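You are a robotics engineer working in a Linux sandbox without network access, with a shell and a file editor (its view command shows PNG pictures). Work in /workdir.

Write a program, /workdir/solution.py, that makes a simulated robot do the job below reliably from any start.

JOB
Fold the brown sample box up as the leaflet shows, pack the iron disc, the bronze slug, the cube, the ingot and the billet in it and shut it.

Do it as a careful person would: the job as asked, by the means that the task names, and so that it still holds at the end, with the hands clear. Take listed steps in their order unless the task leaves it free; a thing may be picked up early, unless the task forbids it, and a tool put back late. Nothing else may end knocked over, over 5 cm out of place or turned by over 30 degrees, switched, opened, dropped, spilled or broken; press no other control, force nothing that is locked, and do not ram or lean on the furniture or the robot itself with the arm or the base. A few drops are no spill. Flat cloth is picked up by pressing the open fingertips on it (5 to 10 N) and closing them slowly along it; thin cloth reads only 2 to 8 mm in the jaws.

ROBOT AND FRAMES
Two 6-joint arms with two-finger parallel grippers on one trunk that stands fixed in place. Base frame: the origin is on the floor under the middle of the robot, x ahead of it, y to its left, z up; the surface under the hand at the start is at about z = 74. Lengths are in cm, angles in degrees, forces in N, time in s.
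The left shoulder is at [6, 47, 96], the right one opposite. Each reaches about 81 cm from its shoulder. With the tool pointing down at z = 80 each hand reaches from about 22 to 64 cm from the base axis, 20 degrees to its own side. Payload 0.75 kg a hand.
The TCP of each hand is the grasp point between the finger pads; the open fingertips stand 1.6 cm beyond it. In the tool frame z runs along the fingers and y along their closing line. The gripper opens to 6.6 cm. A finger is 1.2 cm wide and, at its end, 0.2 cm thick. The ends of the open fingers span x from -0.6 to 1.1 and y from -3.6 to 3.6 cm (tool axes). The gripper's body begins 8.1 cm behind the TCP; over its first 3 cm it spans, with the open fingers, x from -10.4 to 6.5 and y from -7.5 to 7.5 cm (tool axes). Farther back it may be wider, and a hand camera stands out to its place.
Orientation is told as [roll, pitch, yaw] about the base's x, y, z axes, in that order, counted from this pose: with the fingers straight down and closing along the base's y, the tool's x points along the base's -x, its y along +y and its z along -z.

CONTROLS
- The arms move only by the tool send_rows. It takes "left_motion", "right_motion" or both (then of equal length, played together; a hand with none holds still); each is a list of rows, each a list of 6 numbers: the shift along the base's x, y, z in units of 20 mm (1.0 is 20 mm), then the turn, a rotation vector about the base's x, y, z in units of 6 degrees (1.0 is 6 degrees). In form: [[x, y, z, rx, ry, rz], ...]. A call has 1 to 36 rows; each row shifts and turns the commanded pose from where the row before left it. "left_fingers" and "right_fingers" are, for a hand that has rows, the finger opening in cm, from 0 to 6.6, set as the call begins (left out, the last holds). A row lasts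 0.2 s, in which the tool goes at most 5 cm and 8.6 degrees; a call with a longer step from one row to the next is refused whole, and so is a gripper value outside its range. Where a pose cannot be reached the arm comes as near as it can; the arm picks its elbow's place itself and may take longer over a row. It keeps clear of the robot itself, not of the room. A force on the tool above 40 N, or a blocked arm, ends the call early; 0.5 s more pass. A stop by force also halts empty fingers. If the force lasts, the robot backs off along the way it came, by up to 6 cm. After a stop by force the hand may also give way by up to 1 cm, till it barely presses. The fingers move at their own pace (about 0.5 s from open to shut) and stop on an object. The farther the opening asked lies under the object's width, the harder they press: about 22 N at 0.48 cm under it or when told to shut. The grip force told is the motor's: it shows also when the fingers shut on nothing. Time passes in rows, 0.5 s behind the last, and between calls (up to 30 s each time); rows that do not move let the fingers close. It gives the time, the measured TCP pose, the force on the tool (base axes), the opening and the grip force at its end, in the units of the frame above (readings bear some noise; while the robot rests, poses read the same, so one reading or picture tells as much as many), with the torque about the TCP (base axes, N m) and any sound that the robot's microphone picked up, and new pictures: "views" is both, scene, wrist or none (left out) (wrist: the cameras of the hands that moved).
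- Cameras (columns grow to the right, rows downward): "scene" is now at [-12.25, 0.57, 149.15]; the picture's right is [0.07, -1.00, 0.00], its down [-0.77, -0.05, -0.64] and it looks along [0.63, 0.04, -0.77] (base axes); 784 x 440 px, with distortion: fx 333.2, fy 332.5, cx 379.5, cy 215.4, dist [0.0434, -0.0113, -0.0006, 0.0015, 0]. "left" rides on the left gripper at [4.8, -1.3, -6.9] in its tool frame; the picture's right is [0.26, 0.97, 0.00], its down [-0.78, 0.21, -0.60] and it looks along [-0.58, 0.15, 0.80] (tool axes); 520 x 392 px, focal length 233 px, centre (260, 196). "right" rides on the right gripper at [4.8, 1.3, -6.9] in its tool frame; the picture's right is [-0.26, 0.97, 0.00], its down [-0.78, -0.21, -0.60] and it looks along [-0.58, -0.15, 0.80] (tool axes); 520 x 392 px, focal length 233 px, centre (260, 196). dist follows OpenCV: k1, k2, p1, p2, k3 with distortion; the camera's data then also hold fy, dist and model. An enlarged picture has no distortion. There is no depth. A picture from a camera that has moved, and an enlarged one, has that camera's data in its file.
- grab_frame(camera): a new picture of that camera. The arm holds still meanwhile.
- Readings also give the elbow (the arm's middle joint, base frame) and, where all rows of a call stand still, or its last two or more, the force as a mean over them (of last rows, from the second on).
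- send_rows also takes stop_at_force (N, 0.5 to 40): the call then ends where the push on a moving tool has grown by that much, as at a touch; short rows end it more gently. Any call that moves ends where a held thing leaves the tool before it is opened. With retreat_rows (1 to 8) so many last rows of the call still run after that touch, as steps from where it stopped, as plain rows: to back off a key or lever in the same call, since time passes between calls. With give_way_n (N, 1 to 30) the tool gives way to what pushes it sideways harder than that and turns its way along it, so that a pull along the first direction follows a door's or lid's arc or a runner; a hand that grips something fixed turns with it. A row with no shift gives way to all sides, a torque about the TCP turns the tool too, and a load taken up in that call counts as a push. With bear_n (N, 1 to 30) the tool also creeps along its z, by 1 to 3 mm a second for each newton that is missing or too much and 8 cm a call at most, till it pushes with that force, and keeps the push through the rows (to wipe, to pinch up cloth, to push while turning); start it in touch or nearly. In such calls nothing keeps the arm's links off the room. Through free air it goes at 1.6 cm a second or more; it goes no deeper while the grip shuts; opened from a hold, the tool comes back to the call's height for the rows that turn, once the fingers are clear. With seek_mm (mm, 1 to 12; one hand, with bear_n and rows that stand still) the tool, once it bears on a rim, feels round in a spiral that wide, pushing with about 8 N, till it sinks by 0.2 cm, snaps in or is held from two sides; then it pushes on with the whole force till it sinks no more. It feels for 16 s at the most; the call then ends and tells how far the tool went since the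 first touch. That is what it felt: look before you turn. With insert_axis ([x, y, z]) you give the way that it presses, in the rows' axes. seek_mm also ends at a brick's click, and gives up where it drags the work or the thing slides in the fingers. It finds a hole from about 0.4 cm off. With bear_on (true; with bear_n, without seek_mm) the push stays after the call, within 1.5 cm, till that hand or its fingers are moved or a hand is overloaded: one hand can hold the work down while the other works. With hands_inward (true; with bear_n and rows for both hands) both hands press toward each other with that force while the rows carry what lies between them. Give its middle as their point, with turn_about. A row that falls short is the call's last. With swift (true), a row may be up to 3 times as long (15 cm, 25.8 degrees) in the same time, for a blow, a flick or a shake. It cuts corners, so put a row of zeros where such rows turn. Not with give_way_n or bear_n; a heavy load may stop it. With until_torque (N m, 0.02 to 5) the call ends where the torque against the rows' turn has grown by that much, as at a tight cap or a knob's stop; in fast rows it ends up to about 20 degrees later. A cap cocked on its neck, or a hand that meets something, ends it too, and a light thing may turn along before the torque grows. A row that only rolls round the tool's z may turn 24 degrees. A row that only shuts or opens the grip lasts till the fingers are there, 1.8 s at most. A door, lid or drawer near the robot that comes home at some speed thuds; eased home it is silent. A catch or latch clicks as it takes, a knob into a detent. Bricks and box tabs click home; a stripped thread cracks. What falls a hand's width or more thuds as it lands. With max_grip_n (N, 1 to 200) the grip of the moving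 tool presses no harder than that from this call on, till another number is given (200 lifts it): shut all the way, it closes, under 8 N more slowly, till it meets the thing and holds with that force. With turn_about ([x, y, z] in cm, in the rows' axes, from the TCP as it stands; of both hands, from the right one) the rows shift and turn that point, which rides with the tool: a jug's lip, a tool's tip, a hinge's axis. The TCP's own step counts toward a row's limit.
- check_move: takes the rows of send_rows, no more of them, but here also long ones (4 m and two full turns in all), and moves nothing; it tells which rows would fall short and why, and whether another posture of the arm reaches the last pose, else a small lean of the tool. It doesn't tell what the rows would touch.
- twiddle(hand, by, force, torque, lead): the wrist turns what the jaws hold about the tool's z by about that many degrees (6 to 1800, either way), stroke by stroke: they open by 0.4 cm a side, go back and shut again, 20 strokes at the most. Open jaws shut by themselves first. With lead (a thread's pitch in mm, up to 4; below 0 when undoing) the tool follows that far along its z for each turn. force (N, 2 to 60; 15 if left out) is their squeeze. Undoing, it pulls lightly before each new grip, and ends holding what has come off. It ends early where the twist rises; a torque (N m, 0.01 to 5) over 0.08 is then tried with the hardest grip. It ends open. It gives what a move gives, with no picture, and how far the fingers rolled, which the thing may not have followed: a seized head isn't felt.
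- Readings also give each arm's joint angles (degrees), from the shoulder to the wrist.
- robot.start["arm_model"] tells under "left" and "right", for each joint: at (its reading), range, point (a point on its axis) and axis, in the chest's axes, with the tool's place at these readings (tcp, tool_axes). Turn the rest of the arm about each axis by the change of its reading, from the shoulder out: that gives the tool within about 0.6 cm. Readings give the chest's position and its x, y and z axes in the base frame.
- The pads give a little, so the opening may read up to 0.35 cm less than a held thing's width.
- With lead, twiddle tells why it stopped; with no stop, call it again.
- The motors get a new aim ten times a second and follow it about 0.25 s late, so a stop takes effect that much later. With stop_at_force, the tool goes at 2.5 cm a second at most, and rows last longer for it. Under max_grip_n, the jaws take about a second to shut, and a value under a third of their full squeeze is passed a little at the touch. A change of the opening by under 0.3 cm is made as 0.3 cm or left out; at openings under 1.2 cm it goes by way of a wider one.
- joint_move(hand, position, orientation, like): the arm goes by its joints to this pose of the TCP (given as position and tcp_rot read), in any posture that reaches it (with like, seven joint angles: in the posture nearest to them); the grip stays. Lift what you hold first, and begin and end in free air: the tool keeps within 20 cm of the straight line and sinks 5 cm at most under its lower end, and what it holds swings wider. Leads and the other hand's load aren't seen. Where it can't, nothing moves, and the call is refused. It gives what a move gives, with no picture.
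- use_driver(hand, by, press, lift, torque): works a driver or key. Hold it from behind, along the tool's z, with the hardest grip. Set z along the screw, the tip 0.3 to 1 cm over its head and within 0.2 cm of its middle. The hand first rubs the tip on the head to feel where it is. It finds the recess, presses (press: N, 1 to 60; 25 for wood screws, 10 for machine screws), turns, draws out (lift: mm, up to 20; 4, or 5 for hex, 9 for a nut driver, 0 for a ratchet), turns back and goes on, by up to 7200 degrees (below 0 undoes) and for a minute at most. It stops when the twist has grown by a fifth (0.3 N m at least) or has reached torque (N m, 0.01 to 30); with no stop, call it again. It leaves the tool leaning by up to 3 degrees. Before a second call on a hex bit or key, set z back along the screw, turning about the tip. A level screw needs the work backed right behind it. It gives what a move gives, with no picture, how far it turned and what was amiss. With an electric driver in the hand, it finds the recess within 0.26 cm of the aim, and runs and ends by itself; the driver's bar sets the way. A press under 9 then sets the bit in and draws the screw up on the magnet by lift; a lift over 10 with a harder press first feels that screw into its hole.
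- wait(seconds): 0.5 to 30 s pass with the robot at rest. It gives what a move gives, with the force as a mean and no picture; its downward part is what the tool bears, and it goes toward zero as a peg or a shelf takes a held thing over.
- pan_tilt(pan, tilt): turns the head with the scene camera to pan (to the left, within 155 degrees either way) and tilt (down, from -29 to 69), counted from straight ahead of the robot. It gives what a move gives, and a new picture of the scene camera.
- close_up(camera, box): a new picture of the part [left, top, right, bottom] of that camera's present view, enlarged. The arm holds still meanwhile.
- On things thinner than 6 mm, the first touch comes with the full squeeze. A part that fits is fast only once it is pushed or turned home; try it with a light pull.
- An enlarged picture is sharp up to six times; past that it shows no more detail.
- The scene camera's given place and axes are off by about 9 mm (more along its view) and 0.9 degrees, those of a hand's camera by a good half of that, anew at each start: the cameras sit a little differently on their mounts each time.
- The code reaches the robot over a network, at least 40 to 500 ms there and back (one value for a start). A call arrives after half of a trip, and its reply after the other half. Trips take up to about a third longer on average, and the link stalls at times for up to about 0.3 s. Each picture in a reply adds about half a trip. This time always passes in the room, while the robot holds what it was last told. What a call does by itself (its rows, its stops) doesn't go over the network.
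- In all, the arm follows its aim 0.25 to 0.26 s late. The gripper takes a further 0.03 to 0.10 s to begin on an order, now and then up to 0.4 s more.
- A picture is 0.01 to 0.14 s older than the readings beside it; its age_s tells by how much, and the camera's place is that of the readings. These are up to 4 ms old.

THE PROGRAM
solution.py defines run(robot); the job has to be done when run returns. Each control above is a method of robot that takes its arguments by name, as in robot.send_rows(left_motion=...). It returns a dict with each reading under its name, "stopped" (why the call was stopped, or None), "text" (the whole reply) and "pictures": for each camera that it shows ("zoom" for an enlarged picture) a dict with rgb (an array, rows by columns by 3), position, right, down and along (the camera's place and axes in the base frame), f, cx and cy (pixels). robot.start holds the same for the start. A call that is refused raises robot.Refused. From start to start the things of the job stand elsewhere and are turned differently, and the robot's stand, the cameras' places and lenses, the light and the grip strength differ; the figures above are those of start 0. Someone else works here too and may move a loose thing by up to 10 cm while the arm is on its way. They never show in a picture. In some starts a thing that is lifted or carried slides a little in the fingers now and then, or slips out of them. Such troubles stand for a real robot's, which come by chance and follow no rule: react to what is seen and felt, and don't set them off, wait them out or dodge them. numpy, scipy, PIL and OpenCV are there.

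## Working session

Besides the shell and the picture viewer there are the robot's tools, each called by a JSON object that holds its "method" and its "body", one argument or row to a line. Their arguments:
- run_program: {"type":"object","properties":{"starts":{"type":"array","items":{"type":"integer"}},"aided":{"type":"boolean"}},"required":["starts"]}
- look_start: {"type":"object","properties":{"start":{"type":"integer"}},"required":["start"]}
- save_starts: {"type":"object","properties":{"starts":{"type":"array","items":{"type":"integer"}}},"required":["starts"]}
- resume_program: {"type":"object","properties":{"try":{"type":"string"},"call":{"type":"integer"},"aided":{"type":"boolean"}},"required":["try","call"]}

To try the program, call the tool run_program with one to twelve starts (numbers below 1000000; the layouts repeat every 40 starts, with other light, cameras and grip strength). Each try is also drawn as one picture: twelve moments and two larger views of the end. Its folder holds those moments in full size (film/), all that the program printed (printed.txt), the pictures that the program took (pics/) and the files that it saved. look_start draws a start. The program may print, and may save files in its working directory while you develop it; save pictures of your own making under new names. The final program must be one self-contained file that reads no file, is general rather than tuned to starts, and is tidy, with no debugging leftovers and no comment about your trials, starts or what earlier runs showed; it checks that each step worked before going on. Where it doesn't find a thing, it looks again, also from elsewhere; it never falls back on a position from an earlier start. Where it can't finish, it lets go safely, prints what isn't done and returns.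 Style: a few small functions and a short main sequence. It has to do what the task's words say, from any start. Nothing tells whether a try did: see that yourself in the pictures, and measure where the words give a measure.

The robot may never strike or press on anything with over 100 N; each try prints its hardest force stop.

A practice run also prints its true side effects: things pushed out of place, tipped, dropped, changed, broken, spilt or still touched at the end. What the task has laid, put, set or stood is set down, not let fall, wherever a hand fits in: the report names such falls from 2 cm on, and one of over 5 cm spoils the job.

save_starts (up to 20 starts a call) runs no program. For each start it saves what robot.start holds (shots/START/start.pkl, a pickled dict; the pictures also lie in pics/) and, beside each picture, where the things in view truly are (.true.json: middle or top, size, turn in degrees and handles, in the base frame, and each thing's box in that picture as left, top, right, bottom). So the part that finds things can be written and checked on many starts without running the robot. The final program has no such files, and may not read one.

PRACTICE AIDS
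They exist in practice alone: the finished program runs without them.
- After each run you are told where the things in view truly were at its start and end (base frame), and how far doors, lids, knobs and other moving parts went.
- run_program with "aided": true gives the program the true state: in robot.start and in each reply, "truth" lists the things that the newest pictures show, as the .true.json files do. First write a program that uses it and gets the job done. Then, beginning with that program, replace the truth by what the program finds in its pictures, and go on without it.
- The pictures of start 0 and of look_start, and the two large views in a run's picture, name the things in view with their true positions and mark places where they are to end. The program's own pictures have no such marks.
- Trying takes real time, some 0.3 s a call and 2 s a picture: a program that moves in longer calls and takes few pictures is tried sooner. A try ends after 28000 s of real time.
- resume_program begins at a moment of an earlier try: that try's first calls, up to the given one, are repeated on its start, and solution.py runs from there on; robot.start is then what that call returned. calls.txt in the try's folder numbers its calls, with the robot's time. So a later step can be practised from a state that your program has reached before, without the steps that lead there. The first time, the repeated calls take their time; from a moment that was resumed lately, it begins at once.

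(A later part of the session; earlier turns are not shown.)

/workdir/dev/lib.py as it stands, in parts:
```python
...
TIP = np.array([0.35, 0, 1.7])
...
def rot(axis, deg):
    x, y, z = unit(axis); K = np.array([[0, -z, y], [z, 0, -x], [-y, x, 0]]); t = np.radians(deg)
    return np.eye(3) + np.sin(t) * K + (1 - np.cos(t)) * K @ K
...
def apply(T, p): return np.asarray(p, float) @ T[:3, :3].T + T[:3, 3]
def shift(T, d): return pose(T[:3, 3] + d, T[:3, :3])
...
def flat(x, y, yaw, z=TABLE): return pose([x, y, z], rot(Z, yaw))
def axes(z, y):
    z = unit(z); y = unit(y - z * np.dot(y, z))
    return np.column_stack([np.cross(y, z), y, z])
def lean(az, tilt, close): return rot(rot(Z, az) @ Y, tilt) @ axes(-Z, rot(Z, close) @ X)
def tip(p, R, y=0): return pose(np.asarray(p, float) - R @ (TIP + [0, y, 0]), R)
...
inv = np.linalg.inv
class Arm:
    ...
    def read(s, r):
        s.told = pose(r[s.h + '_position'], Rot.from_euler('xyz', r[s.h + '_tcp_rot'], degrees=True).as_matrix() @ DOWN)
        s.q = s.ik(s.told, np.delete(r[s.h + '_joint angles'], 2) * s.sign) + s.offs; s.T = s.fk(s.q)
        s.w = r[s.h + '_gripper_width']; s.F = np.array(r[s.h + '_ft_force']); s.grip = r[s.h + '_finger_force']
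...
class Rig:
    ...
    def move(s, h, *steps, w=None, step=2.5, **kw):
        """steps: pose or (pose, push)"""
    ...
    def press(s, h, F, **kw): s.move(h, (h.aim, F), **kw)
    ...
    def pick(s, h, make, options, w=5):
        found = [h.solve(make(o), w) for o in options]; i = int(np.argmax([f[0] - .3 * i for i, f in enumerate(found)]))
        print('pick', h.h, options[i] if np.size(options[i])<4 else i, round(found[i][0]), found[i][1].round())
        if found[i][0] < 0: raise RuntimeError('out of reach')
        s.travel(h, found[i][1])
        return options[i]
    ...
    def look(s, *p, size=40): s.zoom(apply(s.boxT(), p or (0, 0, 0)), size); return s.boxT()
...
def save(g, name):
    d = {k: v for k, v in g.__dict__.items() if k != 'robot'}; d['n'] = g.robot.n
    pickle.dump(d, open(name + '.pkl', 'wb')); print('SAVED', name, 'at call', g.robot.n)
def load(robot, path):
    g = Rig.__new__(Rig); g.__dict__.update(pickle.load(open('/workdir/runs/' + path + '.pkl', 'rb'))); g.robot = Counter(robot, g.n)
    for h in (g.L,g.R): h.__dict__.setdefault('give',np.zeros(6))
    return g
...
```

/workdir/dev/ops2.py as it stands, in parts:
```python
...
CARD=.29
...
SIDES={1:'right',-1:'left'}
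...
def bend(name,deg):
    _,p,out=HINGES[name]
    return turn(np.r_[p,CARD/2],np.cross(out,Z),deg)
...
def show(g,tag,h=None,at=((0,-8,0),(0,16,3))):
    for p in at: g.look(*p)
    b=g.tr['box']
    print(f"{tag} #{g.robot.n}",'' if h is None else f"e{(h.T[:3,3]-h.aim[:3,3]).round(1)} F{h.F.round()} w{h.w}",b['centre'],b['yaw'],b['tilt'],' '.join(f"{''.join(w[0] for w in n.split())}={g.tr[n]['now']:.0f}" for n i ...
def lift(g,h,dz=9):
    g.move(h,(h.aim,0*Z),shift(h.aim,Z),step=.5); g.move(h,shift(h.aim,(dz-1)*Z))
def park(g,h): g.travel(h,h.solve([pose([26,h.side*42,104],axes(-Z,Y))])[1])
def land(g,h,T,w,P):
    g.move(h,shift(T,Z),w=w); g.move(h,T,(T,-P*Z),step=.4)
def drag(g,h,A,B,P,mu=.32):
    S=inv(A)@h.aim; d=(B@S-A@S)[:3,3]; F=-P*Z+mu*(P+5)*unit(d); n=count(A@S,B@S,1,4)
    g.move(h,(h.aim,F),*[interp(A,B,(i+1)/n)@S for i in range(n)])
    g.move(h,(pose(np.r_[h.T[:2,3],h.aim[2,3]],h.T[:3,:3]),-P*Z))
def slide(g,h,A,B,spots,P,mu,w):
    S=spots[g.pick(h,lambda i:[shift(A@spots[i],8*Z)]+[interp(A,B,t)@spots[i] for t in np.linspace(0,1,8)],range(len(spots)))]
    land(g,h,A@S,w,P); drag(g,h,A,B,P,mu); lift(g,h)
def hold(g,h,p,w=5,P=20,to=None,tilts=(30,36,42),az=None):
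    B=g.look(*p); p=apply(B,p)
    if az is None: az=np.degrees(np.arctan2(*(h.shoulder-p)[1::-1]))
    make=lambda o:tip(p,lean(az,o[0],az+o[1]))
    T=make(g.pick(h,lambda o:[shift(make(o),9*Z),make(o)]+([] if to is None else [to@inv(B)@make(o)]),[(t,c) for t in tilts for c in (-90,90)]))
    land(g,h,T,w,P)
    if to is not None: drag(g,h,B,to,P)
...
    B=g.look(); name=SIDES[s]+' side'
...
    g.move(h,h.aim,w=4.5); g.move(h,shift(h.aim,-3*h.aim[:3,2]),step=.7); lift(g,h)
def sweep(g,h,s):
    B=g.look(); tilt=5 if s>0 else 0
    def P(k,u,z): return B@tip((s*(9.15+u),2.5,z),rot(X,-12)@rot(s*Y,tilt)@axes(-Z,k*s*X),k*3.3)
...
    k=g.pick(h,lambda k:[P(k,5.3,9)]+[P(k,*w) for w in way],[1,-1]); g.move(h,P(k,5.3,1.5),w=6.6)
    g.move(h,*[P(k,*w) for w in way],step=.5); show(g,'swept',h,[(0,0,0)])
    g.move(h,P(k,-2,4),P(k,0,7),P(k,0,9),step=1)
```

{"method": "resume_program", "body": {
  "try": "035_start0",
  "call": 27,
  "aided": true
}}

```text
start 0: the program crashed; ended at 125 s after 58 calls; force stops 0; side effects: samples tray was pushed out of place; sample box is still touched; picture: runs/045_start0/film.png
truly, at the start (base frame, cm): brown sample box middle [40.3, -19.9, 74.1], turned -179.0 degrees; iron disc middle [47.8, 10.4, 75.9], turned -101.0 degrees; brown sample box inside top [40.3, -20.1, 74.3], turned -179.0 degrees; bronze slug middle [43.4, 18.3, 75.9], turned -94.0 degrees; cube middle [39.4, 10.2, 76.0], turned -87.0 degrees; ingot middle [35.0, 18.1, 75.9], turned -80.0 degrees; billet middle [31.0, 10.0, 75.9], turned -73.0 degrees; round robin board middle [39.2, 14.2, 74.5], turned -89.0 degrees; brown sample box inner wall middle [40.1, -4.4, 74.1], turned to 0.0 degrees (shut 90.0, open 0.0); brown sample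 box right side middle [28.9, -20.1, 74.1], turned to 0.0 degrees (shut 90.0, open 0.0); brown sample box right front ear middle [28.7, -9.4, 74.1], turned to -0.0 degrees (shut 90.0, open 0.0); brown sample box wall top middle [40.1, -6.9, 74.1], turned to -0.0 degrees (shut 90.0, open 0.0); brown sample box front wall middle [40.1, -9.5, 74.1], turned to -0.0 degrees (shut 90.0, open 0.0); brown sample box right back ear middle [29.0, -30.5, 74.1], turned to 0.0 degrees (shut 90.0, open 0.0); brown sample box back wall middle [40.4, -30.4, 74.1], turned to -0.0 degrees (shut 90.0, open 0.0); brown sample box left side middle [51.7, -19.8, 74.1], turned to 0.0 degrees (shut 90.0, open 0.0)
truly, at the end (base frame, cm): brown sample box middle [41.7, -11.1, 74.1], turned -180.0 degrees; brown sample box inside top [41.7, -11.3, 74.3], turned -180.0 degrees; bronze slug middle [45.0, 31.3, 75.9], turned -90.0 degrees; cube middle [41.6, 22.9, 76.0], turned -82.0 degrees; ingot middle [36.5, 31.4, 75.9], turned -76.0 degrees; billet middle [33.2, 22.1, 75.9], turned -68.0 degrees; brown sample box front wall middle [41.7, -0.7, 74.2], turned to 0.0 degrees (shut 90.0, open 0.0); brown sample box wall top middle [41.7, 1.9, 74.2], turned to -0.0 degrees (shut 90.0, open 0.0); brown sample box left side middle [51.7, -11.0, 76.3], turned to 69.4 degrees (shut 90.0, open 0.0); brown sample box inner wall middle [41.7, 4.5, 74.2], turned to -0.0 degrees (shut 90.0, open 0.0); brown sample box left back ear middle [51.8, -21.4, 76.2], turned to -0.8 degrees (shut 90.0, open 0.0); brown sample box left front ear middle [51.7, -0.4, 76.2], turned to -0.8 degrees (shut 90.0, open 0.0); brown sample box right side middle [30.3, -11.1, 74.2], turned to 0.7 degrees (shut 90.0,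 open 0.0); brown sample box right front ear middle [30.3, -0.4, 74.2], turned to 0.1 degrees (shut 90.0, open 0.0); brown sample box back wall middle [41.8, -21.5, 74.1], turned to 0.0 degrees (shut 90.0, open 0.0); brown sample box right back ear middle [30.4, -21.5, 74.2], turned to 1.0 degrees (shut 90.0, open 0.0)
truly, parts that move: brown sample box inner wall turns from 90 (shut) to 0 (open) degrees: 0 at the start, 0 to 0 on the way, -0 at the end; brown sample box right side turns from 90 (shut) to 0 (open) degrees: 0 at the start, 0 to 2.1 on the way, 0.7 at the end; brown sample box right front ear turns from 90 (shut) to 0 (open) degrees: -0 at the start, -0 to 0.1 on the way, 0.1 at the end; brown sample box wall top turns from 90 (shut) to 0 (open) degrees: -0 at the start, -0 to -0 on the way, -0 at the end; brown sample box front wall turns from 90 (shut) to 0 (open) degrees: -0 at the start, -0 to 0.1 on the way, 0 at the end; brown sample box right back ear turns from 90 (shut) to 0 (open) degrees: 0 at the start, 0 to 2.1 on the way, 1 at the end; brown sample box back wall turns from 90 (shut) to 0 (open) degrees: -0 at the start, -0.5 to -0 on the way, 0 at the end; brown sample box left side turns from 90 (shut) to 0 (open) degrees: 0 at the start, 0 to 134.5 on the way, 69.4 at the end
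pick right 1 20 [  31.   34.   83.    0.   63. -148.]
pick right (-1, 0) 7 [ 28.  44.  65.   0.  71. -62.]
top #44 e[ 0.1 -0.1 -0. ] F[ 4. -0.  7.] w3.84 [41.9, -12.9, 74.2] 179.0 0 ls=44 lbe=-3
free #51  [41.2, -13.1, 74.2] -180.0 0 ls=19
pick right (1, 0) 1 [ 46.  12. 121.   0.  47. -44.]
top #60 e[-0.  -0.3 -0.5] F[-5. -3.  2.] w0.0 [39.8, -13.3, 74.2] 180.0 0 ls=19
free #67  [40.4, -13.2, 74.2] 180.0 0 ls=19
SAVED creased at call 68
pick left (30, -90) 13 [-58.  48.  59.   0.  42.   0.]
hold #76 e[0.  0.1 0.1] F[ 3. -6. 20.] w5.97 [41.8, -11.1, 74.1] -180.0 0 ls=19
pick right 1 5 [  29.   45.   64. -162.  -64.  -67.]
swept #81 e[0.9 0.  0.9] F[8. 2. 3.] w6.61 [41.7, -11.1, 74.1] -180.0 0 ls=134
free #84  [41.7, -11.1, 74.1] -180.0 0 ls=69
pick right -1 -2 [ 49.  13. 119.  15.  32. 128.]
Traceback (most recent call last):
  File "solution.py", line 9, in run
    for s in (-1,1): sweep(g,R,s); show(g,'free')
                     ~~~~~^^^^^^^
  File "/workdir/dev/ops2.py", line 53, in sweep
    k=g.pick(h,lambda k:[P(k,5.3,9)]+[P(k,*w) for w in way],[1,-1]); g.move(h,P(k,5.3,1.5),w=6.6)
  File "/workdir/dev/lib.py", line 138, in pick
    if found[i][0] < 0: raise RuntimeError('out of reach')
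                        ^^^^^^^^^^^^^^^^^^^^^^^^^^^^^^^^^^
RuntimeError: out of reach
```

```bash
cd /workdir; python3 - <<'EOF'
s=open('dev/ops2.py').read()
a=s.index('def ear_pinch'); b=s.index('def sweep')
s=s[:a]+'''def ear_pinch(g,h,s,top=45,grip=12):
    B=g.look(); name=SIDES[s]+' side'
    def P(o,x,z,roll): return B@tip((s*x,9.7,z),rot(-s*Y,roll)@axes(-Z,o[0]*s*X)@rot(Y,o[1]*o[0]*s))
    arc=lambda o,a:B@bend(name,a)@inv(B)@P(o,11.45,0,.5)
    o=g.pick(h,lambda o:[P(o,11.6,8,0)]+[arc(o,a) for a in range(0,top+1,9)],[(k,l) for l in (0,-12) for k in (1,-1)])
    g.move(h,P(o,11.65,1.5,-1.5),w=5.6,max_grip_n=200); T=P(o,11.65,.22,-1.5); g.move(h,T,(T,-7*Z),step=.4)
    g.move(h,*[T]*4,w=0,max_grip_n=7); print('closed',h.w,apply(inv(B)@h.T,TIP))
    g.move(h,(arc(o,0),-15*Z),step=.2); g.press(h,-5*Z,w=0,max_grip_n=grip); print('seated',h.w,apply(inv(B)@h.T,TIP))
    g.move(h,*[arc(o,a) for a in np.linspace(3,top,14)]); show(g,'top',h,[(0,0,0)])
    g.move(h,*[(arc(o,a),0*Z) for a in np.linspace(top-4,top-22,5)])
    g.move(h,h.aim,w=4.5); g.move(h,shift(h.aim,-3*h.aim[:3,2]),step=.7); lift(g,h)
'''+s[b:]
s=s.replace("rot(X,-18)@rot(s*Y,tilt)","rot(X,-12)@rot(s*Y,tilt)").replace("(-3.2,1.8)]","(-3.2,1.8),(-3.5,1.5)]")
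open('dev/ops2.py','w').write(s)
EOF
cat > solution.py <<'EOF'
import sys; sys.path.insert(0,'/workdir/dev')
from ops2 import *
def run(robot):
    g=load(robot,'035_start0/placed'); R=g.R; L=g.L
    hold(g,L,(0,-4.5,CARD),6,22,to=flat(38,-10,180),tilts=(34,40)); show(g,'hold',L)
    ear_pinch(g,R,-1); show(g,'free'); sweep(g,R,-1); show(g,'free')
    drag(g,L,g.look(),flat(44,-9,180),22); show(g,'hold',L)
    ear_pinch(g,R,1); show(g,'free'); sweep(g,R,1); show(g,'free')
    drag(g,L,g.look(),flat(39,-8,180),22)
    lift(g,L); park(g,L); park(g,R); show(g,'end'); save(g,'sides')
EOF
```

```text
(no output)
```

{"method": "resume_program", "body": {
  "try": "035_start0",
  "call": 27,
  "aided": true
}}

```text
start 0: the program crashed; ended at 123 s after 49 calls; force stops 0; side effects: samples tray was pushed out of place; sample box is still touched; picture: runs/046_start0/film.png
truly, at the start (base frame, cm): brown sample box middle [40.3, -19.9, 74.1], turned -179.0 degrees; iron disc middle [47.8, 10.4, 75.9], turned -101.0 degrees; brown sample box inside top [40.3, -20.1, 74.3], turned -179.0 degrees; bronze slug middle [43.4, 18.3, 75.9], turned -94.0 degrees; cube middle [39.4, 10.2, 76.0], turned -87.0 degrees; ingot middle [35.0, 18.1, 75.9], turned -80.0 degrees; billet middle [31.0, 10.0, 75.9], turned -73.0 degrees; round robin board middle [39.2, 14.2, 74.5], turned -89.0 degrees; brown sample box inner wall middle [40.1, -4.4, 74.1], turned to 0.0 degrees (shut 90.0, open 0.0); brown sample box right side middle [28.9, -20.1, 74.1], turned to 0.0 degrees (shut 90.0, open 0.0); brown sample box right front ear middle [28.7, -9.4, 74.1], turned to -0.0 degrees (shut 90.0, open 0.0); brown sample box wall top middle [40.1, -6.9, 74.1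], turned to -0.0 degrees (shut 90.0, open 0.0); brown sample box front wall middle [40.1, -9.5, 74.1], turned to -0.0 degrees (shut 90.0, open 0.0); brown sample box right back ear middle [29.0, -30.5, 74.1], turned to 0.0 degrees (shut 90.0, open 0.0); brown sample box back wall middle [40.4, -30.4, 74.1], turned to -0.0 degrees (shut 90.0, open 0.0); brown sample box left side middle [51.7, -19.8, 74.1], turned to 0.0 degrees (shut 90.0, open 0.0)
truly, at the end (base frame, cm): brown sample box middle [43.0, -9.2, 74.1], turned 178.0 degrees; iron disc middle [49.9, 23.7, 75.9], turned -97.0 degrees; brown sample box inside top [43.0, -9.3, 74.3], turned 178.0 degrees; bronze slug middle [45.0, 31.3, 75.9], turned -90.0 degrees; cube middle [41.6, 22.9, 76.0], turned -82.0 degrees; ingot middle [36.5, 31.4, 75.9], turned -76.0 degrees; billet middle [33.2, 22.1, 75.9], turned -68.0 degrees; brown sample box right back ear middle [31.2, -19.1, 74.2], turned to -0.0 degrees (shut 90.0, open 0.0); brown sample box front wall middle [43.4, 1.2, 74.2], turned to 0.5 degrees (shut 90.0, open 0.0); brown sample box wall top middle [43.5, 3.8, 74.2], turned to -0.0 degrees (shut 90.0, open 0.0); brown sample box inner wall middle [43.6, 6.4, 74.2], turned to -0.0 degrees (shut 90.0, open 0.0); brown sample box back wall middle [42.5, -19.6, 74.2], turned to 0.2 degrees (shut 90.0, open 0.0); brown sample box right side middle [31.6, -8.7, 74.2], turned to 0.0 degrees (shut 90.0, open 0.0); brown sample box right lid wing middle [31.7, -29.3, 74.2], turned to 0.1 degrees (shut 90.0, open 0.0); brown sample box right front ear middle [32.0, 2.0, 74.2], turned to 0.5 degrees (shut 90.0, open 0.0); brown sample box left front ear middle [54.8, 1.0, 74.2], turned to 0.5 degrees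 (shut 90.0, open 0.0)
truly, parts that move: brown sample box inner wall turns from 90 (shut) to 0 (open) degrees: 0 at the start, 0 to 0 on the way, -0 at the end; brown sample box right side turns from 90 (shut) to 0 (open) degrees: 0 at the start, 0 to 0.5 on the way, 0 at the end; brown sample box right front ear turns from 90 (shut) to 0 (open) degrees: -0 at the start, -0 to 0.5 on the way, 0.5 at the end; brown sample box wall top turns from 90 (shut) to 0 (open) degrees: -0 at the start, -0 to -0 on the way, -0 at the end; brown sample box front wall turns from 90 (shut) to 0 (open) degrees: -0 at the start, -0 to 0.5 on the way, 0.5 at the end; brown sample box right back ear turns from 90 (shut) to 0 (open) degrees: 0 at the start, 0 to 13.3 on the way, -0 at the end; brown sample box back wall turns from 90 (shut) to 0 (open) degrees: -0 at the start, -0.3 to 0.2 on the way, 0.2 at the end; brown sample box left side turns from 90 (shut) to 0 (open) degrees: 0 at the start, 0 to 2.1 on the way, 0.1 at the end
pick left (34, -90) 7 [-58.  42.  73.   0.  31.   0.]
hold #35 e[-0.   0.   0.1] F[ 2. -2. 22.] w6.0 [38.4, -9.9, 74.1] -179.0 0 
pick right (-1, 0) 6 [ 32.  41.  70.   0.  69. -59.]
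closed 4.37 [-11.21   9.61   0.19]
seated 4.33 [-11.21   9.59   0.26]
top #44 e[-0.4 -0.1 -0.7] F[1. 1. 1.] w0.0 [38.6, -9.9, 74.1] -178.0 0 
free #51  [38.5, -9.9, 74.1] -178.0 0 
pick right 1 7 [ 34.  43.  66.  11.  65. 118.]
swept #56 e[-0.1 -0.  -0.2] F[ 5.  3. -3.] w6.61 [38.5, -9.9, 74.1] -178.0 0 
free #59  [38.5, -9.9, 74.1] -178.0 0 
hold #64 e[0.  0.  0.1] F[  6. -10.  22.] w6.0 [43.4, -9.2, 74.1] 180.0 0 
pick right (1, 0) 8 [ 48.  18. 111.   0.  51. -42.]
closed 4.45 [11.31  9.77  0.21]
seated 4.33 [11.39  9.8   0.31]
top #75 e[ 0.2 -0.3 -0.9] F[-0.  0. -0.] w0.91 [43.1, -9.2, 74.2] 178.0 0 rbe=13
Traceback (most recent call last):
  File "solution.py", line 8, in run
    ear_pinch(g,R,1); show(g,'free'); sweep(g,R,1); show(g,'free')
    ~~~~~~~~~^^^^^^^
  File "/workdir/dev/ops2.py", line 47, in ear_pinch
    g.move(h,*[(arc(o,a),0*Z) for a in np.linspace(top-4,top-22,5)])
    ~~~~~~^^^^^^^^^^^^^^^^^^^^^^^^^^^^^^^^^^^^^^^^^^^^^^^^^^^^^^^^^^
  File "/workdir/dev/lib.py", line 121, in move
    for i in range(0, len(rows), 36): s.took(s.robot.send_rows(**{h.h + '_motion': rows[i:i + 36]}, **kw), h)
                                      ~~~~~~^^^^^^^^^^^^^^^^^^^^^^^^^^^^^^^^^^^^^^^^^^^^^^^^^^^^^^^^^^^^^^^^^
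  File "/workdir/dev/lib.py", line 112, in took
    raise RuntimeError('STOP ' + r['stopped'][:200])
RuntimeError: STOP stopped in row 5 (right hand): the held thing left the tool; the commanded pose is now the measured one
```

```bash
cd /workdir; cat > solution.py <<'EOF'
import sys; sys.path.insert(0,'/workdir/dev')
from ops2 import *
def trial(g,h,s,c,w,roll,press,grips,first=False):
    B=g.look(); 
    def P(o,x,z,roll): return B@tip((s*x,9.7,z),rot(-s*Y,roll)@axes(-Z,o[0]*s*X)@rot(Y,o[1]*o[0]*s))
    o=(-1,0)
    if first: g.pick(h,lambda o:[P(o,11.6,8,0)],[o])
    z=max(.29+np.radians(roll)*w/2,-np.radians(roll)*w/2)
    g.move(h,P(o,c,1.5,roll),w=w,max_grip_n=200); T=P(o,c,z,roll); g.move(h,T,(T,-press*Z),step=.4)
    out=[]
    def st():
        p=apply(inv(B)@h.T,TIP); out.append(f"[{s*p[0]-h.w/2:.2f} w{h.w:.2f} z{p[2]:.2f} g{h.grip:.0f} F{h.F[2]:.0f}]")
    st()
    for n in grips: g.move(h,*[T]*5,w=0,max_grip_n=n); st()
    print(c,w,roll,press,' '.join(out))
    g.move(h,(T,0*Z),w=5.6); g.move(h,shift(T,1.5*Z),step=.5)
def run(robot):
    g=load(robot,'035_start0/placed'); R=g.R; L=g.L
    hold(g,L,(0,-4.5,CARD),6,22,to=flat(38,-10,180),tilts=(34,40)); show(g,'hold',L); save(g,'h')
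    trial(g,R,-1,11.65,5.6,-1.5,4,(7,12,200),True)
    trial(g,R,-1,11.65,5.6,-1.5,7,(7,12,200))
    trial(g,R,-1,11.65,5.6,0,4,(7,12,200))
    trial(g,R,-1,11.65,5.6,-3,5,(7,12,200))
    trial(g,R,-1,11.65,5.0,-1.5,5,(7,12,200))
    trial(g,R,-1,11.95,5.6,-1.5,5,(7,12,200))
    trial(g,R,-1,11.95,5.6,0,5,(7,12,200))
    trial(g,R,-1,11.65,5.6,-1.5,5,(12,200))
    trial(g,R,-1,11.65,5.6,-1.5,7,(200,))
EOF
```

```text
(no output)
```

{"method": "resume_program", "body": {
  "try": "035_start0",
  "call": 27,
  "aided": true
}}

```text
start 0: the program ran to its end; ended at 191 s after 78 calls; force stops 0; side effects: samples tray was pushed out of place; sample box is still touched; picture: runs/047_start0/film.png
truly, at the start (base frame, cm): brown sample box middle [40.3, -19.9, 74.1], turned -179.0 degrees; iron disc middle [47.8, 10.4, 75.9], turned -101.0 degrees; brown sample box inside top [40.3, -20.1, 74.3], turned -179.0 degrees; bronze slug middle [43.4, 18.3, 75.9], turned -94.0 degrees; cube middle [39.4, 10.2, 76.0], turned -87.0 degrees; ingot middle [35.0, 18.1, 75.9], turned -80.0 degrees; billet middle [31.0, 10.0, 75.9], turned -73.0 degrees; round robin board middle [39.2, 14.2, 74.5], turned -89.0 degrees; brown sample box inner wall middle [40.1, -4.4, 74.1], turned to 0.0 degrees (shut 90.0, open 0.0); brown sample box right side middle [28.9, -20.1, 74.1], turned to 0.0 degrees (shut 90.0, open 0.0); brown sample box right front ear middle [28.7, -9.4, 74.1], turned to -0.0 degrees (shut 90.0, open 0.0); brown sample box wall top middle [40.1, -6.9, 74.1], turned to -0.0 degrees (shut 90.0, open 0.0); brown sample box front wall middle [40.1, -9.5, 74.1], turned to -0.0 degrees (shut 90.0, open 0.0); brown sample box right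 back ear middle [29.0, -30.5, 74.1], turned to 0.0 degrees (shut 90.0, open 0.0); brown sample box back wall middle [40.4, -30.4, 74.1], turned to -0.0 degrees (shut 90.0, open 0.0); brown sample box left side middle [51.7, -19.8, 74.1], turned to 0.0 degrees (shut 90.0, open 0.0)
truly, at the end (base frame, cm): brown sample box middle [35.7, -10.2, 74.1], turned 166.0 degrees; iron disc middle [49.9, 23.7, 75.9], turned -97.0 degrees; brown sample box inside top [35.7, -10.4, 74.3], turned 166.0 degrees; bronze slug middle [45.0, 31.3, 75.9], turned -90.0 degrees; cube middle [41.6, 22.9, 76.0], turned -82.0 degrees; ingot middle [36.5, 31.4, 75.9], turned -76.0 degrees; billet middle [33.2, 22.1, 75.9], turned -68.0 degrees; brown sample box left back ear middle [44.2, -23.1, 74.1], turned to 0.0 degrees (shut 90.0, open 0.0); brown sample box front wall middle [38.3, -0.1, 74.2], turned to 0.1 degrees (shut 90.0, open 0.0); brown sample box wall top middle [39.0, 2.4, 74.2], turned to -0.0 degrees (shut 90.0, open 0.0); brown sample box left side middle [46.8, -13.0, 74.1], turned to 0.0 degrees (shut 90.0, open 0.0); brown sample box inner wall middle [39.6, 4.9, 74.2], turned to -0.0 degrees (shut 90.0, open 0.0); brown sample box left lid wing middle [40.7, -32.8, 74.2], turned to 0.0 degrees (shut 90.0, open 0.0); brown sample box right front ear middle [27.3, 3.0, 74.2], turned to 0.1 degrees (shut 90.0, open 0.0); brown sample box right side middle [24.7, -7.3, 74.2], turned to 0.1 degrees (shut 90.0, open 0.0); brown sample box left front ear middle [49.4, -2.7, 74.2], turned to 0.2 degrees (shut 90.0, open 0.0)
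truly, parts that move: brown sample box inner wall turns from 90 (shut) to 0 (open) degrees: 0 at the start, 0 to 0 on the way, -0 at the end; brown sample box right side turns from 90 (shut) to 0 (open) degrees: 0 at the start, 0 to 0.1 on the way, 0.1 at the end; brown sample box right front ear turns from 90 (shut) to 0 (open) degrees: -0 at the start, -0 to 0.1 on the way, 0.1 at the end; brown sample box wall top turns from 90 (shut) to 0 (open) degrees: -0 at the start, -0 to -0 on the way, -0 at the end; brown sample box front wall turns from 90 (shut) to 0 (open) degrees: -0 at the start, -0 to 0.1 on the way, 0.1 at the end; brown sample box right back ear turns from 90 (shut) to 0 (open) degrees: 0 at the start, 0 to 0.1 on the way, 0 at the end; brown sample box back wall turns from 90 (shut) to 0 (open) degrees: -0 at the start, -0 to -0 on the way, -0 at the end; brown sample box left side turns from 90 (shut) to 0 (open) degrees: 0 at the start, 0 to 0.9 on the way, 0 at the end
pick left (34, -90) 7 [-58.  42.  73.   0.  31.   0.]
hold #35 e[-0.   0.   0.1] F[ 4. -5. 22.] w6.0 [38.3, -10.0, 74.1] -179.0 0 
SAVED h at call 35
pick right (-1, 0) 20 [ 32.  41.  70.   0.  68. -59.]
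11.65 5.6 -1.5 4 [8.88 w5.66 z0.18 g1 F16] [8.96 w4.45 z0.16 g6 F11] [9.17 w4.22 z0.18 g11 F13] [12.12 w0.00 z0.27 g17 F8]
11.65 5.6 -1.5 7 [8.63 w5.66 z0.17 g2 F14] [8.72 w4.86 z0.14 g6 F17] [8.71 w4.86 z0.15 g11 F17] [9.56 w3.80 z0.18 g22 F19]
11.65 5.6 0 4 [8.66 w5.66 z0.25 g1 F13] [8.76 w4.79 z0.23 g6 F14] [8.76 w4.79 z0.22 g11 F18] [11.41 w0.00 z0.26 g17 F13]
11.65 5.6 -3 5 [8.90 w5.59 z0.10 g0 F14] [9.10 w4.29 z0.13 g6 F15] [9.10 w4.29 z0.14 g11 F15] [12.10 w0.27 z0.24 g22 F8]
11.65 5.0 -1.5 5 [9.02 w4.98 z0.17 g0 F12] [9.05 w4.48 z0.19 g6 F12] [9.25 w4.26 z0.21 g10 F11] [12.27 w0.00 z0.27 g17 F10]
11.95 5.6 -1.5 5 [8.99 w5.59 z0.19 g1 F11] [9.17 w4.41 z0.16 g6 F15] [9.17 w4.41 z0.16 g11 F15] [12.38 w0.00 z0.26 g16 F10]
11.95 5.6 0 5 [8.96 w5.59 z0.26 g1 F15] [9.06 w4.41 z0.22 g6 F16] [9.08 w4.37 z0.22 g11 F20] [11.73 w0.00 z0.26 g14 F12]
11.65 5.6 -1.5 5 [8.68 w5.62 z0.17 g0 F9] [8.81 w4.64 z0.14 g10 F17] [12.19 w0.00 z0.28 g16 F9]
11.65 5.6 -1.5 7 [8.73 w5.62 z0.16 g0 F12] [12.32 w0.30 z0.24 g22 F8]
```

```bash
cd /workdir
python3 - <<'EOF'
s=open('dev/ops2.py').read()
a=s.index('def ear_pinch')
s=s[:a]+'''def ear_pinch(g,h,s,top=45,grip=200):
    B=g.look(); name=SIDES[s]+' side'
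    def P(k,z,x=11.3): return B@tip((s*x,-13.2,z),axes(-Z,k*s*X))
    arc=lambda k,a:B@bend(name,a)@inv(B)@P(k,0,11.15)
    k=g.pick(h,lambda k:[P(k,8)]+[arc(k,a) for a in range(0,top+1,9)],[1,-1])
    def st(t): p=apply(inv(B)@h.T,TIP); print(t,f"[{s*p[0]-h.w/2:.2f} y{p[1]:.2f} w{h.w:.2f} z{p[2]:.2f} g{h.grip:.0f} F{h.F[2]:.0f}]")
    g.move(h,P(k,1.5),w=4.15,max_grip_n=200); st('above'); g.move(h,P(k,0),(P(k,0),-2*Z),step=.4); st('down')
    g.move(h,*[arc(k,0)]*5,w=0,max_grip_n=grip); st('closed')
    g.move(h,*[arc(k,a) for a in np.linspace(3,top,14)]); show(g,'top',h,[(0,0,0)])
    g.move(h,*[(arc(k,a),0*Z) for a in np.linspace(top-4,top-22,5)])
    g.move(h,h.aim,w=4.2); g.move(h,shift(h.aim,-3*h.aim[:3,2]),step=.7); lift(g,h)
def sweep(g,h,s):
    B=g.look(); tilt=5 if s>0 else 0
    def P(k,u,z): return B@tip((s*(9.15+u),-4.5,z),rot(X,14)@rot(s*Y,tilt)@axes(-Z,k*s*X),k*3.3)
    way=[(5.3,.4),(4.0,.45),(3.4,1.7),(2.3,2.8),(.1,3.5),(-1.8,3.1),(-3.2,1.8),(-3.5,1.5)]
    k=g.pick(h,lambda k:[P(k,5.3,9)]+[P(k,*w) for w in way],[1,-1]); g.move(h,P(k,5.3,1.5),w=6.6)
    g.move(h,*[P(k,*w) for w in way],step=.5); show(g,'swept',h,[(0,0,0)])
    g.move(h,P(k,-2,4),P(k,0,7),P(k,0,9),step=1)
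'''
open('dev/ops2.py','w').write(s)
EOF
cat > solution.py <<'EOF'
import sys; sys.path.insert(0,'/workdir/dev')
from ops2 import *
def run(robot):
    g=load(robot,'035_start0/placed'); R=g.R; L=g.L
    hold(g,R,(0,4,CARD),6,20,to=flat(36.5,-5,180),tilts=(30,36)); show(g,'hold',R); save(g,'h')
    ear_pinch(g,L,-1); show(g,'free'); sweep(g,L,-1); show(g,'free')
    drag(g,R,g.look(),flat(44,-5,180),20); show(g,'hold',R)
    ear_pinch(g,L,1); show(g,'free'); sweep(g,L,1); show(g,'free')
    drag(g,R,g.look(),flat(39,-5,180),20); show(g,'end'); save(g,'sides')
EOF
```

```text
(no output)
```

{"method": "resume_program", "body": {
  "try": "035_start0",
  "call": 27,
  "aided": true
}}

```text
start 0: the program crashed; ended at 46 s after 1 calls; force stops 0; side effects: samples tray was pushed out of place; picture: runs/048_start0/film.png
truly, at the start (base frame, cm): brown sample box middle [40.3, -19.9, 74.1], turned -179.0 degrees; iron disc middle [47.8, 10.4, 75.9], turned -101.0 degrees; brown sample box inside top [40.3, -20.1, 74.3], turned -179.0 degrees; bronze slug middle [43.4, 18.3, 75.9], turned -94.0 degrees; cube middle [39.4, 10.2, 76.0], turned -87.0 degrees; ingot middle [35.0, 18.1, 75.9], turned -80.0 degrees; billet middle [31.0, 10.0, 75.9], turned -73.0 degrees; round robin board middle [39.2, 14.2, 74.5], turned -89.0 degrees; brown sample box inner wall middle [40.1, -4.4, 74.1], turned to 0.0 degrees (shut 90.0, open 0.0); brown sample box right side middle [28.9, -20.1, 74.1], turned to 0.0 degrees (shut 90.0, open 0.0); brown sample box right front ear middle [28.7, -9.4, 74.1], turned to -0.0 degrees (shut 90.0, open 0.0); brown sample box wall top middle [40.1, -6.9, 74.1], turned to -0.0 degrees (shut 90.0, open 0.0);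 brown sample box front wall middle [40.1, -9.5, 74.1], turned to -0.0 degrees (shut 90.0, open 0.0); brown sample box right back ear middle [29.0, -30.5, 74.1], turned to 0.0 degrees (shut 90.0, open 0.0); brown sample box back wall middle [40.4, -30.4, 74.1], turned to -0.0 degrees (shut 90.0, open 0.0); brown sample box left side middle [51.7, -19.8, 74.1], turned to 0.0 degrees (shut 90.0, open 0.0)
truly, at the end (base frame, cm): brown sample box middle [39.9, -11.2, 74.2], turned 179.0 degrees; iron disc middle [49.9, 23.7, 75.9], turned -97.0 degrees; brown sample box inside top [39.9, -11.4, 74.3], turned 179.0 degrees; bronze slug middle [45.0, 31.3, 75.9], turned -90.0 degrees; cube middle [41.6, 22.9, 76.0], turned -82.0 degrees; ingot middle [36.5, 31.4, 75.9], turned -76.0 degrees; billet middle [33.2, 22.1, 75.9], turned -68.0 degrees; brown sample box right lid wing middle [29.3, -31.7, 74.2], turned to 0.1 degrees (shut 90.0, open 0.0); brown sample box lid flap middle [39.6, -41.0, 74.2], turned to 0.0 degrees (shut 90.0, open 0.0); brown sample box lid middle [39.7, -31.6, 74.1], turned to 0.0 degrees (shut 90.0, open 0.0); brown sample box right back ear middle [28.4, -21.5, 74.2], turned to 0.0 degrees (shut 90.0, open 0.0); round robin board middle [41.1, 26.9, 74.5], turned -85.0 degrees; brown sample box back wall middle [39.8, -21.7, 74.2], turned to -0.0 degrees (shut 90.0, open 0.0); brown sample box left lid wing middle [50.1, -32.0, 74.2], turned to 0.0 degrees (shut 90.0, open 0.0); brown sample box right side middle [28.5, -11.1, 74.2], turned to 0.0 degrees (shut 90.0, open 0.0); brown sample box left back ear middle [51.2, -21.8, 74.2], turned to 0.1 degrees (shut 90.0, open 0.0)
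truly, parts that move: brown sample box inner wall turns from 90 (shut) to 0 (open) degrees: 0 at the start, 0 to 0 on the way, 0 at the end; brown sample box right side turns from 90 (shut) to 0 (open) degrees: 0 at the start, 0 to 0 on the way, 0 at the end; brown sample box right front ear turns from 90 (shut) to 0 (open) degrees: -0 at the start, -0 to -0 on the way, -0 at the end; brown sample box wall top turns from 90 (shut) to 0 (open) degrees: -0 at the start, -0 to -0 on the way, -0 at the end; brown sample box front wall turns from 90 (shut) to 0 (open) degrees: -0 at the start, -0 to -0 on the way, -0 at the end; brown sample box right back ear turns from 90 (shut) to 0 (open) degrees: 0 at the start, 0 to 0 on the way, 0 at the end; brown sample box back wall turns from 90 (shut) to 0 (open) degrees: -0 at the start, -0 to -0 on the way, -0 at the end; brown sample box left side turns from 90 (shut) to 0 (open) degrees: 0 at the start, 0 to 0 on the way, 0 at the end
pick right (36, -90) -4 [ 43.  16. 122.   0.   6.  -0.]
Traceback (most recent call last):
  File "solution.py", line 5, in run
    hold(g,R,(0,4,CARD),6,20,to=flat(36.5,-5,180),tilts=(30,36)); show(g,'hold',R); save(g,'h')
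    ~~~~^^^^^^^^^^^^^^^^^^^^^^^^^^^^^^^^^^^^^^^^^^^^^^^^^^^^^^^^
  File "/workdir/dev/ops2.py", line 35, in hold
    T=make(g.pick(h,lambda o:[shift(make(o),9*Z),make(o)]+([] if to is None else [to@inv(B)@make(o)]),[(t,c) for t in tilts for c in (-90,90)]))
           ~~~~~~^^^^^^^^^^^^^^^^^^^^^^^^^^^^^^^^^^^^^^^^^^^^^^^^^^^^^^^^^^^^^^^^^^^^^^^^^^^^^^^^^^^^^^^^^^^^^^^^^^^^^^^^^^^^^^^^^^^^^^^^^^^^^^
  File "/workdir/dev/lib.py", line 138, in pick
    if found[i][0] < 0: raise RuntimeError('out of reach')
                        ^^^^^^^^^^^^^^^^^^^^^^^^^^^^^^^^^^
RuntimeError: out of reach
```

```bash
cd /workdir; python3 - <<'EOF'
s=open('dev/ops2.py').read()
a=s.index('def hold'); b=s.index('def ear_pinch')
s=s[:a]+'''def hold(g,h,p,w=6,P=20,via=(),tilt=25):
    B=g.look(*p); p=apply(B,p)
    make=lambda o:tip(p,lean(o[0]*h.side,tilt,o[0]*h.side+o[1]))
    T=make(g.pick(h,lambda o:[shift(make(o),9*Z),make(o)]+[V@inv(B)@make(o) for V in via],[(a,c) for a in (90,110,130) for c in (-90,90)]))
    land(g,h,T,w,P)
    if via: drag(g,h,B,via[0],P)
'''+s[b:]
open('dev/ops2.py','w').write(s)
EOF
sed -i 's/hold(g,R,(0,4,CARD),6,20,to=flat(36.5,-5,180),tilts=(30,36))/hold(g,R,(0,4,CARD),via=[flat(36.5,-5,180),flat(44,-5,180)])/' solution.py
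```

```text
(no output)
```

{"method": "resume_program", "body": {
  "try": "035_start0",
  "call": 27,
  "aided": true
}}

```text
start 0: the program crashed; ended at 104 s after 41 calls; force stops 0; side effects: samples tray was pushed out of place; sample box is still touched; picture: runs/049_start0/film.png
truly, at the start (base frame, cm): brown sample box middle [40.3, -19.9, 74.1], turned -179.0 degrees; iron disc middle [47.8, 10.4, 75.9], turned -101.0 degrees; brown sample box inside top [40.3, -20.1, 74.3], turned -179.0 degrees; bronze slug middle [43.4, 18.3, 75.9], turned -94.0 degrees; cube middle [39.4, 10.2, 76.0], turned -87.0 degrees; ingot middle [35.0, 18.1, 75.9], turned -80.0 degrees; billet middle [31.0, 10.0, 75.9], turned -73.0 degrees; round robin board middle [39.2, 14.2, 74.5], turned -89.0 degrees; brown sample box inner wall middle [40.1, -4.4, 74.1], turned to 0.0 degrees (shut 90.0, open 0.0); brown sample box right side middle [28.9, -20.1, 74.1], turned to 0.0 degrees (shut 90.0, open 0.0); brown sample box right front ear middle [28.7, -9.4, 74.1], turned to -0.0 degrees (shut 90.0, open 0.0); brown sample box wall top middle [40.1, -6.9, 74.1], turned to -0.0 degrees (shut 90.0, open 0.0); brown sample box front wall middle [40.1, -9.5, 74.1], turned to -0.0 degrees (shut 90.0, open 0.0); brown sample box right back ear middle [29.0, -30.5, 74.1], turned to 0.0 degrees (shut 90.0, open 0.0); brown sample box back wall middle [40.4, -30.4, 74.1], turned to -0.0 degrees (shut 90.0, open 0.0); brown sample box left side middle [51.7, -19.8, 74.1], turned to 0.0 degrees (shut 90.0, open 0.0)
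truly, at the end (base frame, cm): brown sample box middle [43.1, -5.2, 74.1], turned -178.0 degrees; iron disc middle [49.9, 23.7, 75.9], turned -97.0 degrees; brown sample box inside top [43.1, -5.4, 74.3], turned -178.0 degrees; bronze slug middle [45.0, 31.3, 75.9], turned -90.0 degrees; cube middle [41.6, 22.9, 76.0], turned -82.0 degrees; ingot middle [36.5, 31.4, 75.9], turned -76.0 degrees; billet middle [33.2, 22.1, 75.9], turned -68.0 degrees; brown sample box right front ear middle [31.4, 5.1, 74.5], turned to -0.1 degrees (shut 90.0, open 0.0); brown sample box back wall middle [43.4, -15.6, 74.2], turned to 0.0 degrees (shut 90.0, open 0.0); brown sample box wall top middle [42.7, 7.8, 74.2], turned to 0.0 degrees (shut 90.0, open 0.0); brown sample box inner wall middle [42.6, 10.3, 74.2], turned to -0.0 degrees (shut 90.0, open 0.0); brown sample box front wall middle [42.8, 5.2, 74.2], turned to 0.3 degrees (shut 90.0, open 0.0); brown sample box right side middle [31.7, -5.5, 74.5], turned to 7.8 degrees (shut 90.0, open 0.0); brown sample box left side middle [54.5, -4.9, 74.2], turned to 0.1 degrees (shut 90.0, open 0.0); brown sample box right back ear middle [32.0, -15.9, 74.5], turned to 0.1 degrees (shut 90.0, open 0.0); brown sample box lid middle [43.6, -25.5, 74.2], turned to -0.0 degrees (shut 90.0, open 0.0)
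truly, parts that move: brown sample box inner wall turns from 90 (shut) to 0 (open) degrees: 0 at the start, 0 to 0 on the way, -0 at the end; brown sample box right side turns from 90 (shut) to 0 (open) degrees: 0 at the start, 0 to 7.8 on the way, 7.8 at the end; brown sample box right front ear turns from 90 (shut) to 0 (open) degrees: -0 at the start, -0.1 to 0.1 on the way, -0.1 at the end; brown sample box wall top turns from 90 (shut) to 0 (open) degrees: -0 at the start, -0 to -0 on the way, 0 at the end; brown sample box front wall turns from 90 (shut) to 0 (open) degrees: -0 at the start, -0 to 0.7 on the way, 0.3 at the end; brown sample box right back ear turns from 90 (shut) to 0 (open) degrees: 0 at the start, 0 to 0.1 on the way, 0.1 at the end; brown sample box back wall turns from 90 (shut) to 0 (open) degrees: -0 at the start, -0 to 0.1 on the way, 0 at the end; brown sample box left side turns from 90 (shut) to 0 (open) degrees: 0 at the start, 0 to 0.1 on the way, 0.1 at the end
pick right (90, -90) 20 [ 34.  23. 105.  31.  42. -77.]
hold #35 e[-0.   0.   0.3] F[ 3.  3. 23.] w5.93 [36.5, -5.5, 74.1] -178.0 0 
SAVED h at call 35
pick left 1 8 [-44.  53.  48.   0.  79.  44.]
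above [8.97 y-13.19 w4.22 z1.32 g0 F2]
down [8.91 y-13.26 w4.26 z0.02 g1 F13]
closed [11.49 y-13.42 w0.00 z0.05 g17 F12]
top #42 e[-0.3  0.3 -0.8] F[ 2. -2.  1.] w0.0 [36.3, -5.6, 74.1] -178.0 0 
free #49  [36.3, -5.6, 74.1] -178.0 0 
pick left -1 3 [ -46.   60.   34.  -10.   76. -136.]
swept #54 e[-0.2  0.1 -0.2] F[ 5. -6. -2.] w6.61 [36.3, -5.6, 74.1] -178.0 0 
free #57  [36.3, -5.6, 74.1] -178.0 0 
hold #62 e[ 0.1 -0.   0.2] F[ 7.  6. 23.] w5.85 [43.5, -5.2, 74.1] 180.0 0 
pick left 1 4 [ -56.   31.   89.    0.   60. -146.]
above [9.30 y-13.26 w4.22 z1.42 g0 F2]
down [9.35 y-13.32 w4.18 z-0.20 g0 F7]
closed [9.81 y-13.34 w3.15 z-0.21 g22 F6]
Traceback (most recent call last):
  File "solution.py", line 8, in run
    ear_pinch(g,L,1); show(g,'free'); sweep(g,L,1); show(g,'free')
    ~~~~~~~~~^^^^^^^
  File "/workdir/dev/ops2.py", line 45, in ear_pinch
    g.move(h,*[arc(k,a) for a in np.linspace(3,top,14)]); show(g,'top',h,[(0,0,0)])
    ~~~~~~^^^^^^^^^^^^^^^^^^^^^^^^^^^^^^^^^^^^^^^^^^^^^^
  File "/workdir/dev/lib.py", line 121, in move
    for i in range(0, len(rows), 36): s.took(s.robot.send_rows(**{h.h + '_motion': rows[i:i + 36]}, **kw), h)
                                      ~~~~~~^^^^^^^^^^^^^^^^^^^^^^^^^^^^^^^^^^^^^^^^^^^^^^^^^^^^^^^^^^^^^^^^^
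  File "/workdir/dev/lib.py", line 112, in took
    raise RuntimeError('STOP ' + r['stopped'][:200])
RuntimeError: STOP stopped in row 14 (left hand): the held thing left the tool; the commanded pose is now the measured one
```

```bash
cd /workdir; cat >> dev/ops2.py <<'EOF'
def trim(g,h,T,**kw):
    """go to T and make up for what the readings show is missing; returns the offset used"""
    g.move(h,T,**kw); e=np.zeros(3)
    for i in range(2):
        d=(T-h.T)[:3,3]
        if np.linalg.norm(d)<.07: break
        e+=d; g.move(h,shift(T,e))
    return e
EOF
cat > solution.py <<'EOF'
import sys; sys.path.insert(0,'/workdir/dev')
from ops2 import *
def trial(g,h,s,y,yaw,grip,top,first=False):
    B=g.look(); name=SIDES[s]+' side'
    def P(k,z,x=9.2,w=4.2): return B@tip((s*x,y,z),rot(Z,-s*yaw)@axes(-Z,k*s*X),-k*w/2)
    arc=lambda k,a:B@bend(name,a)@inv(B)@P(k,-.1,9.45,3.35)
    k=-1
    if first: g.pick(h,lambda k:[P(k,8)]+[arc(k,a) for a in range(0,top+1,9)],[k])
    out=[]
    def st(): p=apply(inv(B)@h.T,TIP-[0,k*h.w/2,0]); out.append(f"[{s*p[0]:.2f} y{p[1]:.2f} w{h.w:.2f} z{p[2]:.2f} F{h.F[2]:.0f}]")
    e=trim(g,h,P(k,1),w=4.15,max_grip_n=200); st(); T=shift(P(k,-.1),e*[1,1,0]); g.move(h,T,(T,-3*Z),step=.4); st()
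    g.move(h,*[T]*5,w=0,max_grip_n=grip); st()
    try:
        g.move(h,*[arc(k,a) for a in np.linspace(3,top,6)]); g.look(); out.append(str(g.tr[name]['now'])); st()
        g.move(h,*[arc(k,a) for a in np.linspace(top,2,4)])
    except RuntimeError as e: out.append('slip')
    print(y,yaw,grip,' '.join(out))
    g.move(h,(h.aim,0*Z),w=4.5); g.move(h,P(k,2),step=.7)
def run(robot):
    g=load(robot,'035_start0/placed'); R=g.R; L=g.L
    slide(g,R,g.look(),flat(44,-20,180),[tip([x,10.4,.29],axes(-Z,k*Y)) for k in (1,-1) for x in (8,-8)],12,.32,6.2); save(g,'p')
    trial(g,R,1,-13.2,0,12,16,True)
    trial(g,R,1,-13.2,0,200,16)
    trial(g,R,1,-13.2,10,12,16)
    trial(g,R,1,-13.2,-10,12,16)
    trial(g,R,1,-13.35,0,12,16)
    trial(g,R,1,-13.2,10,200,45)
EOF
```

```text
(no output)
```

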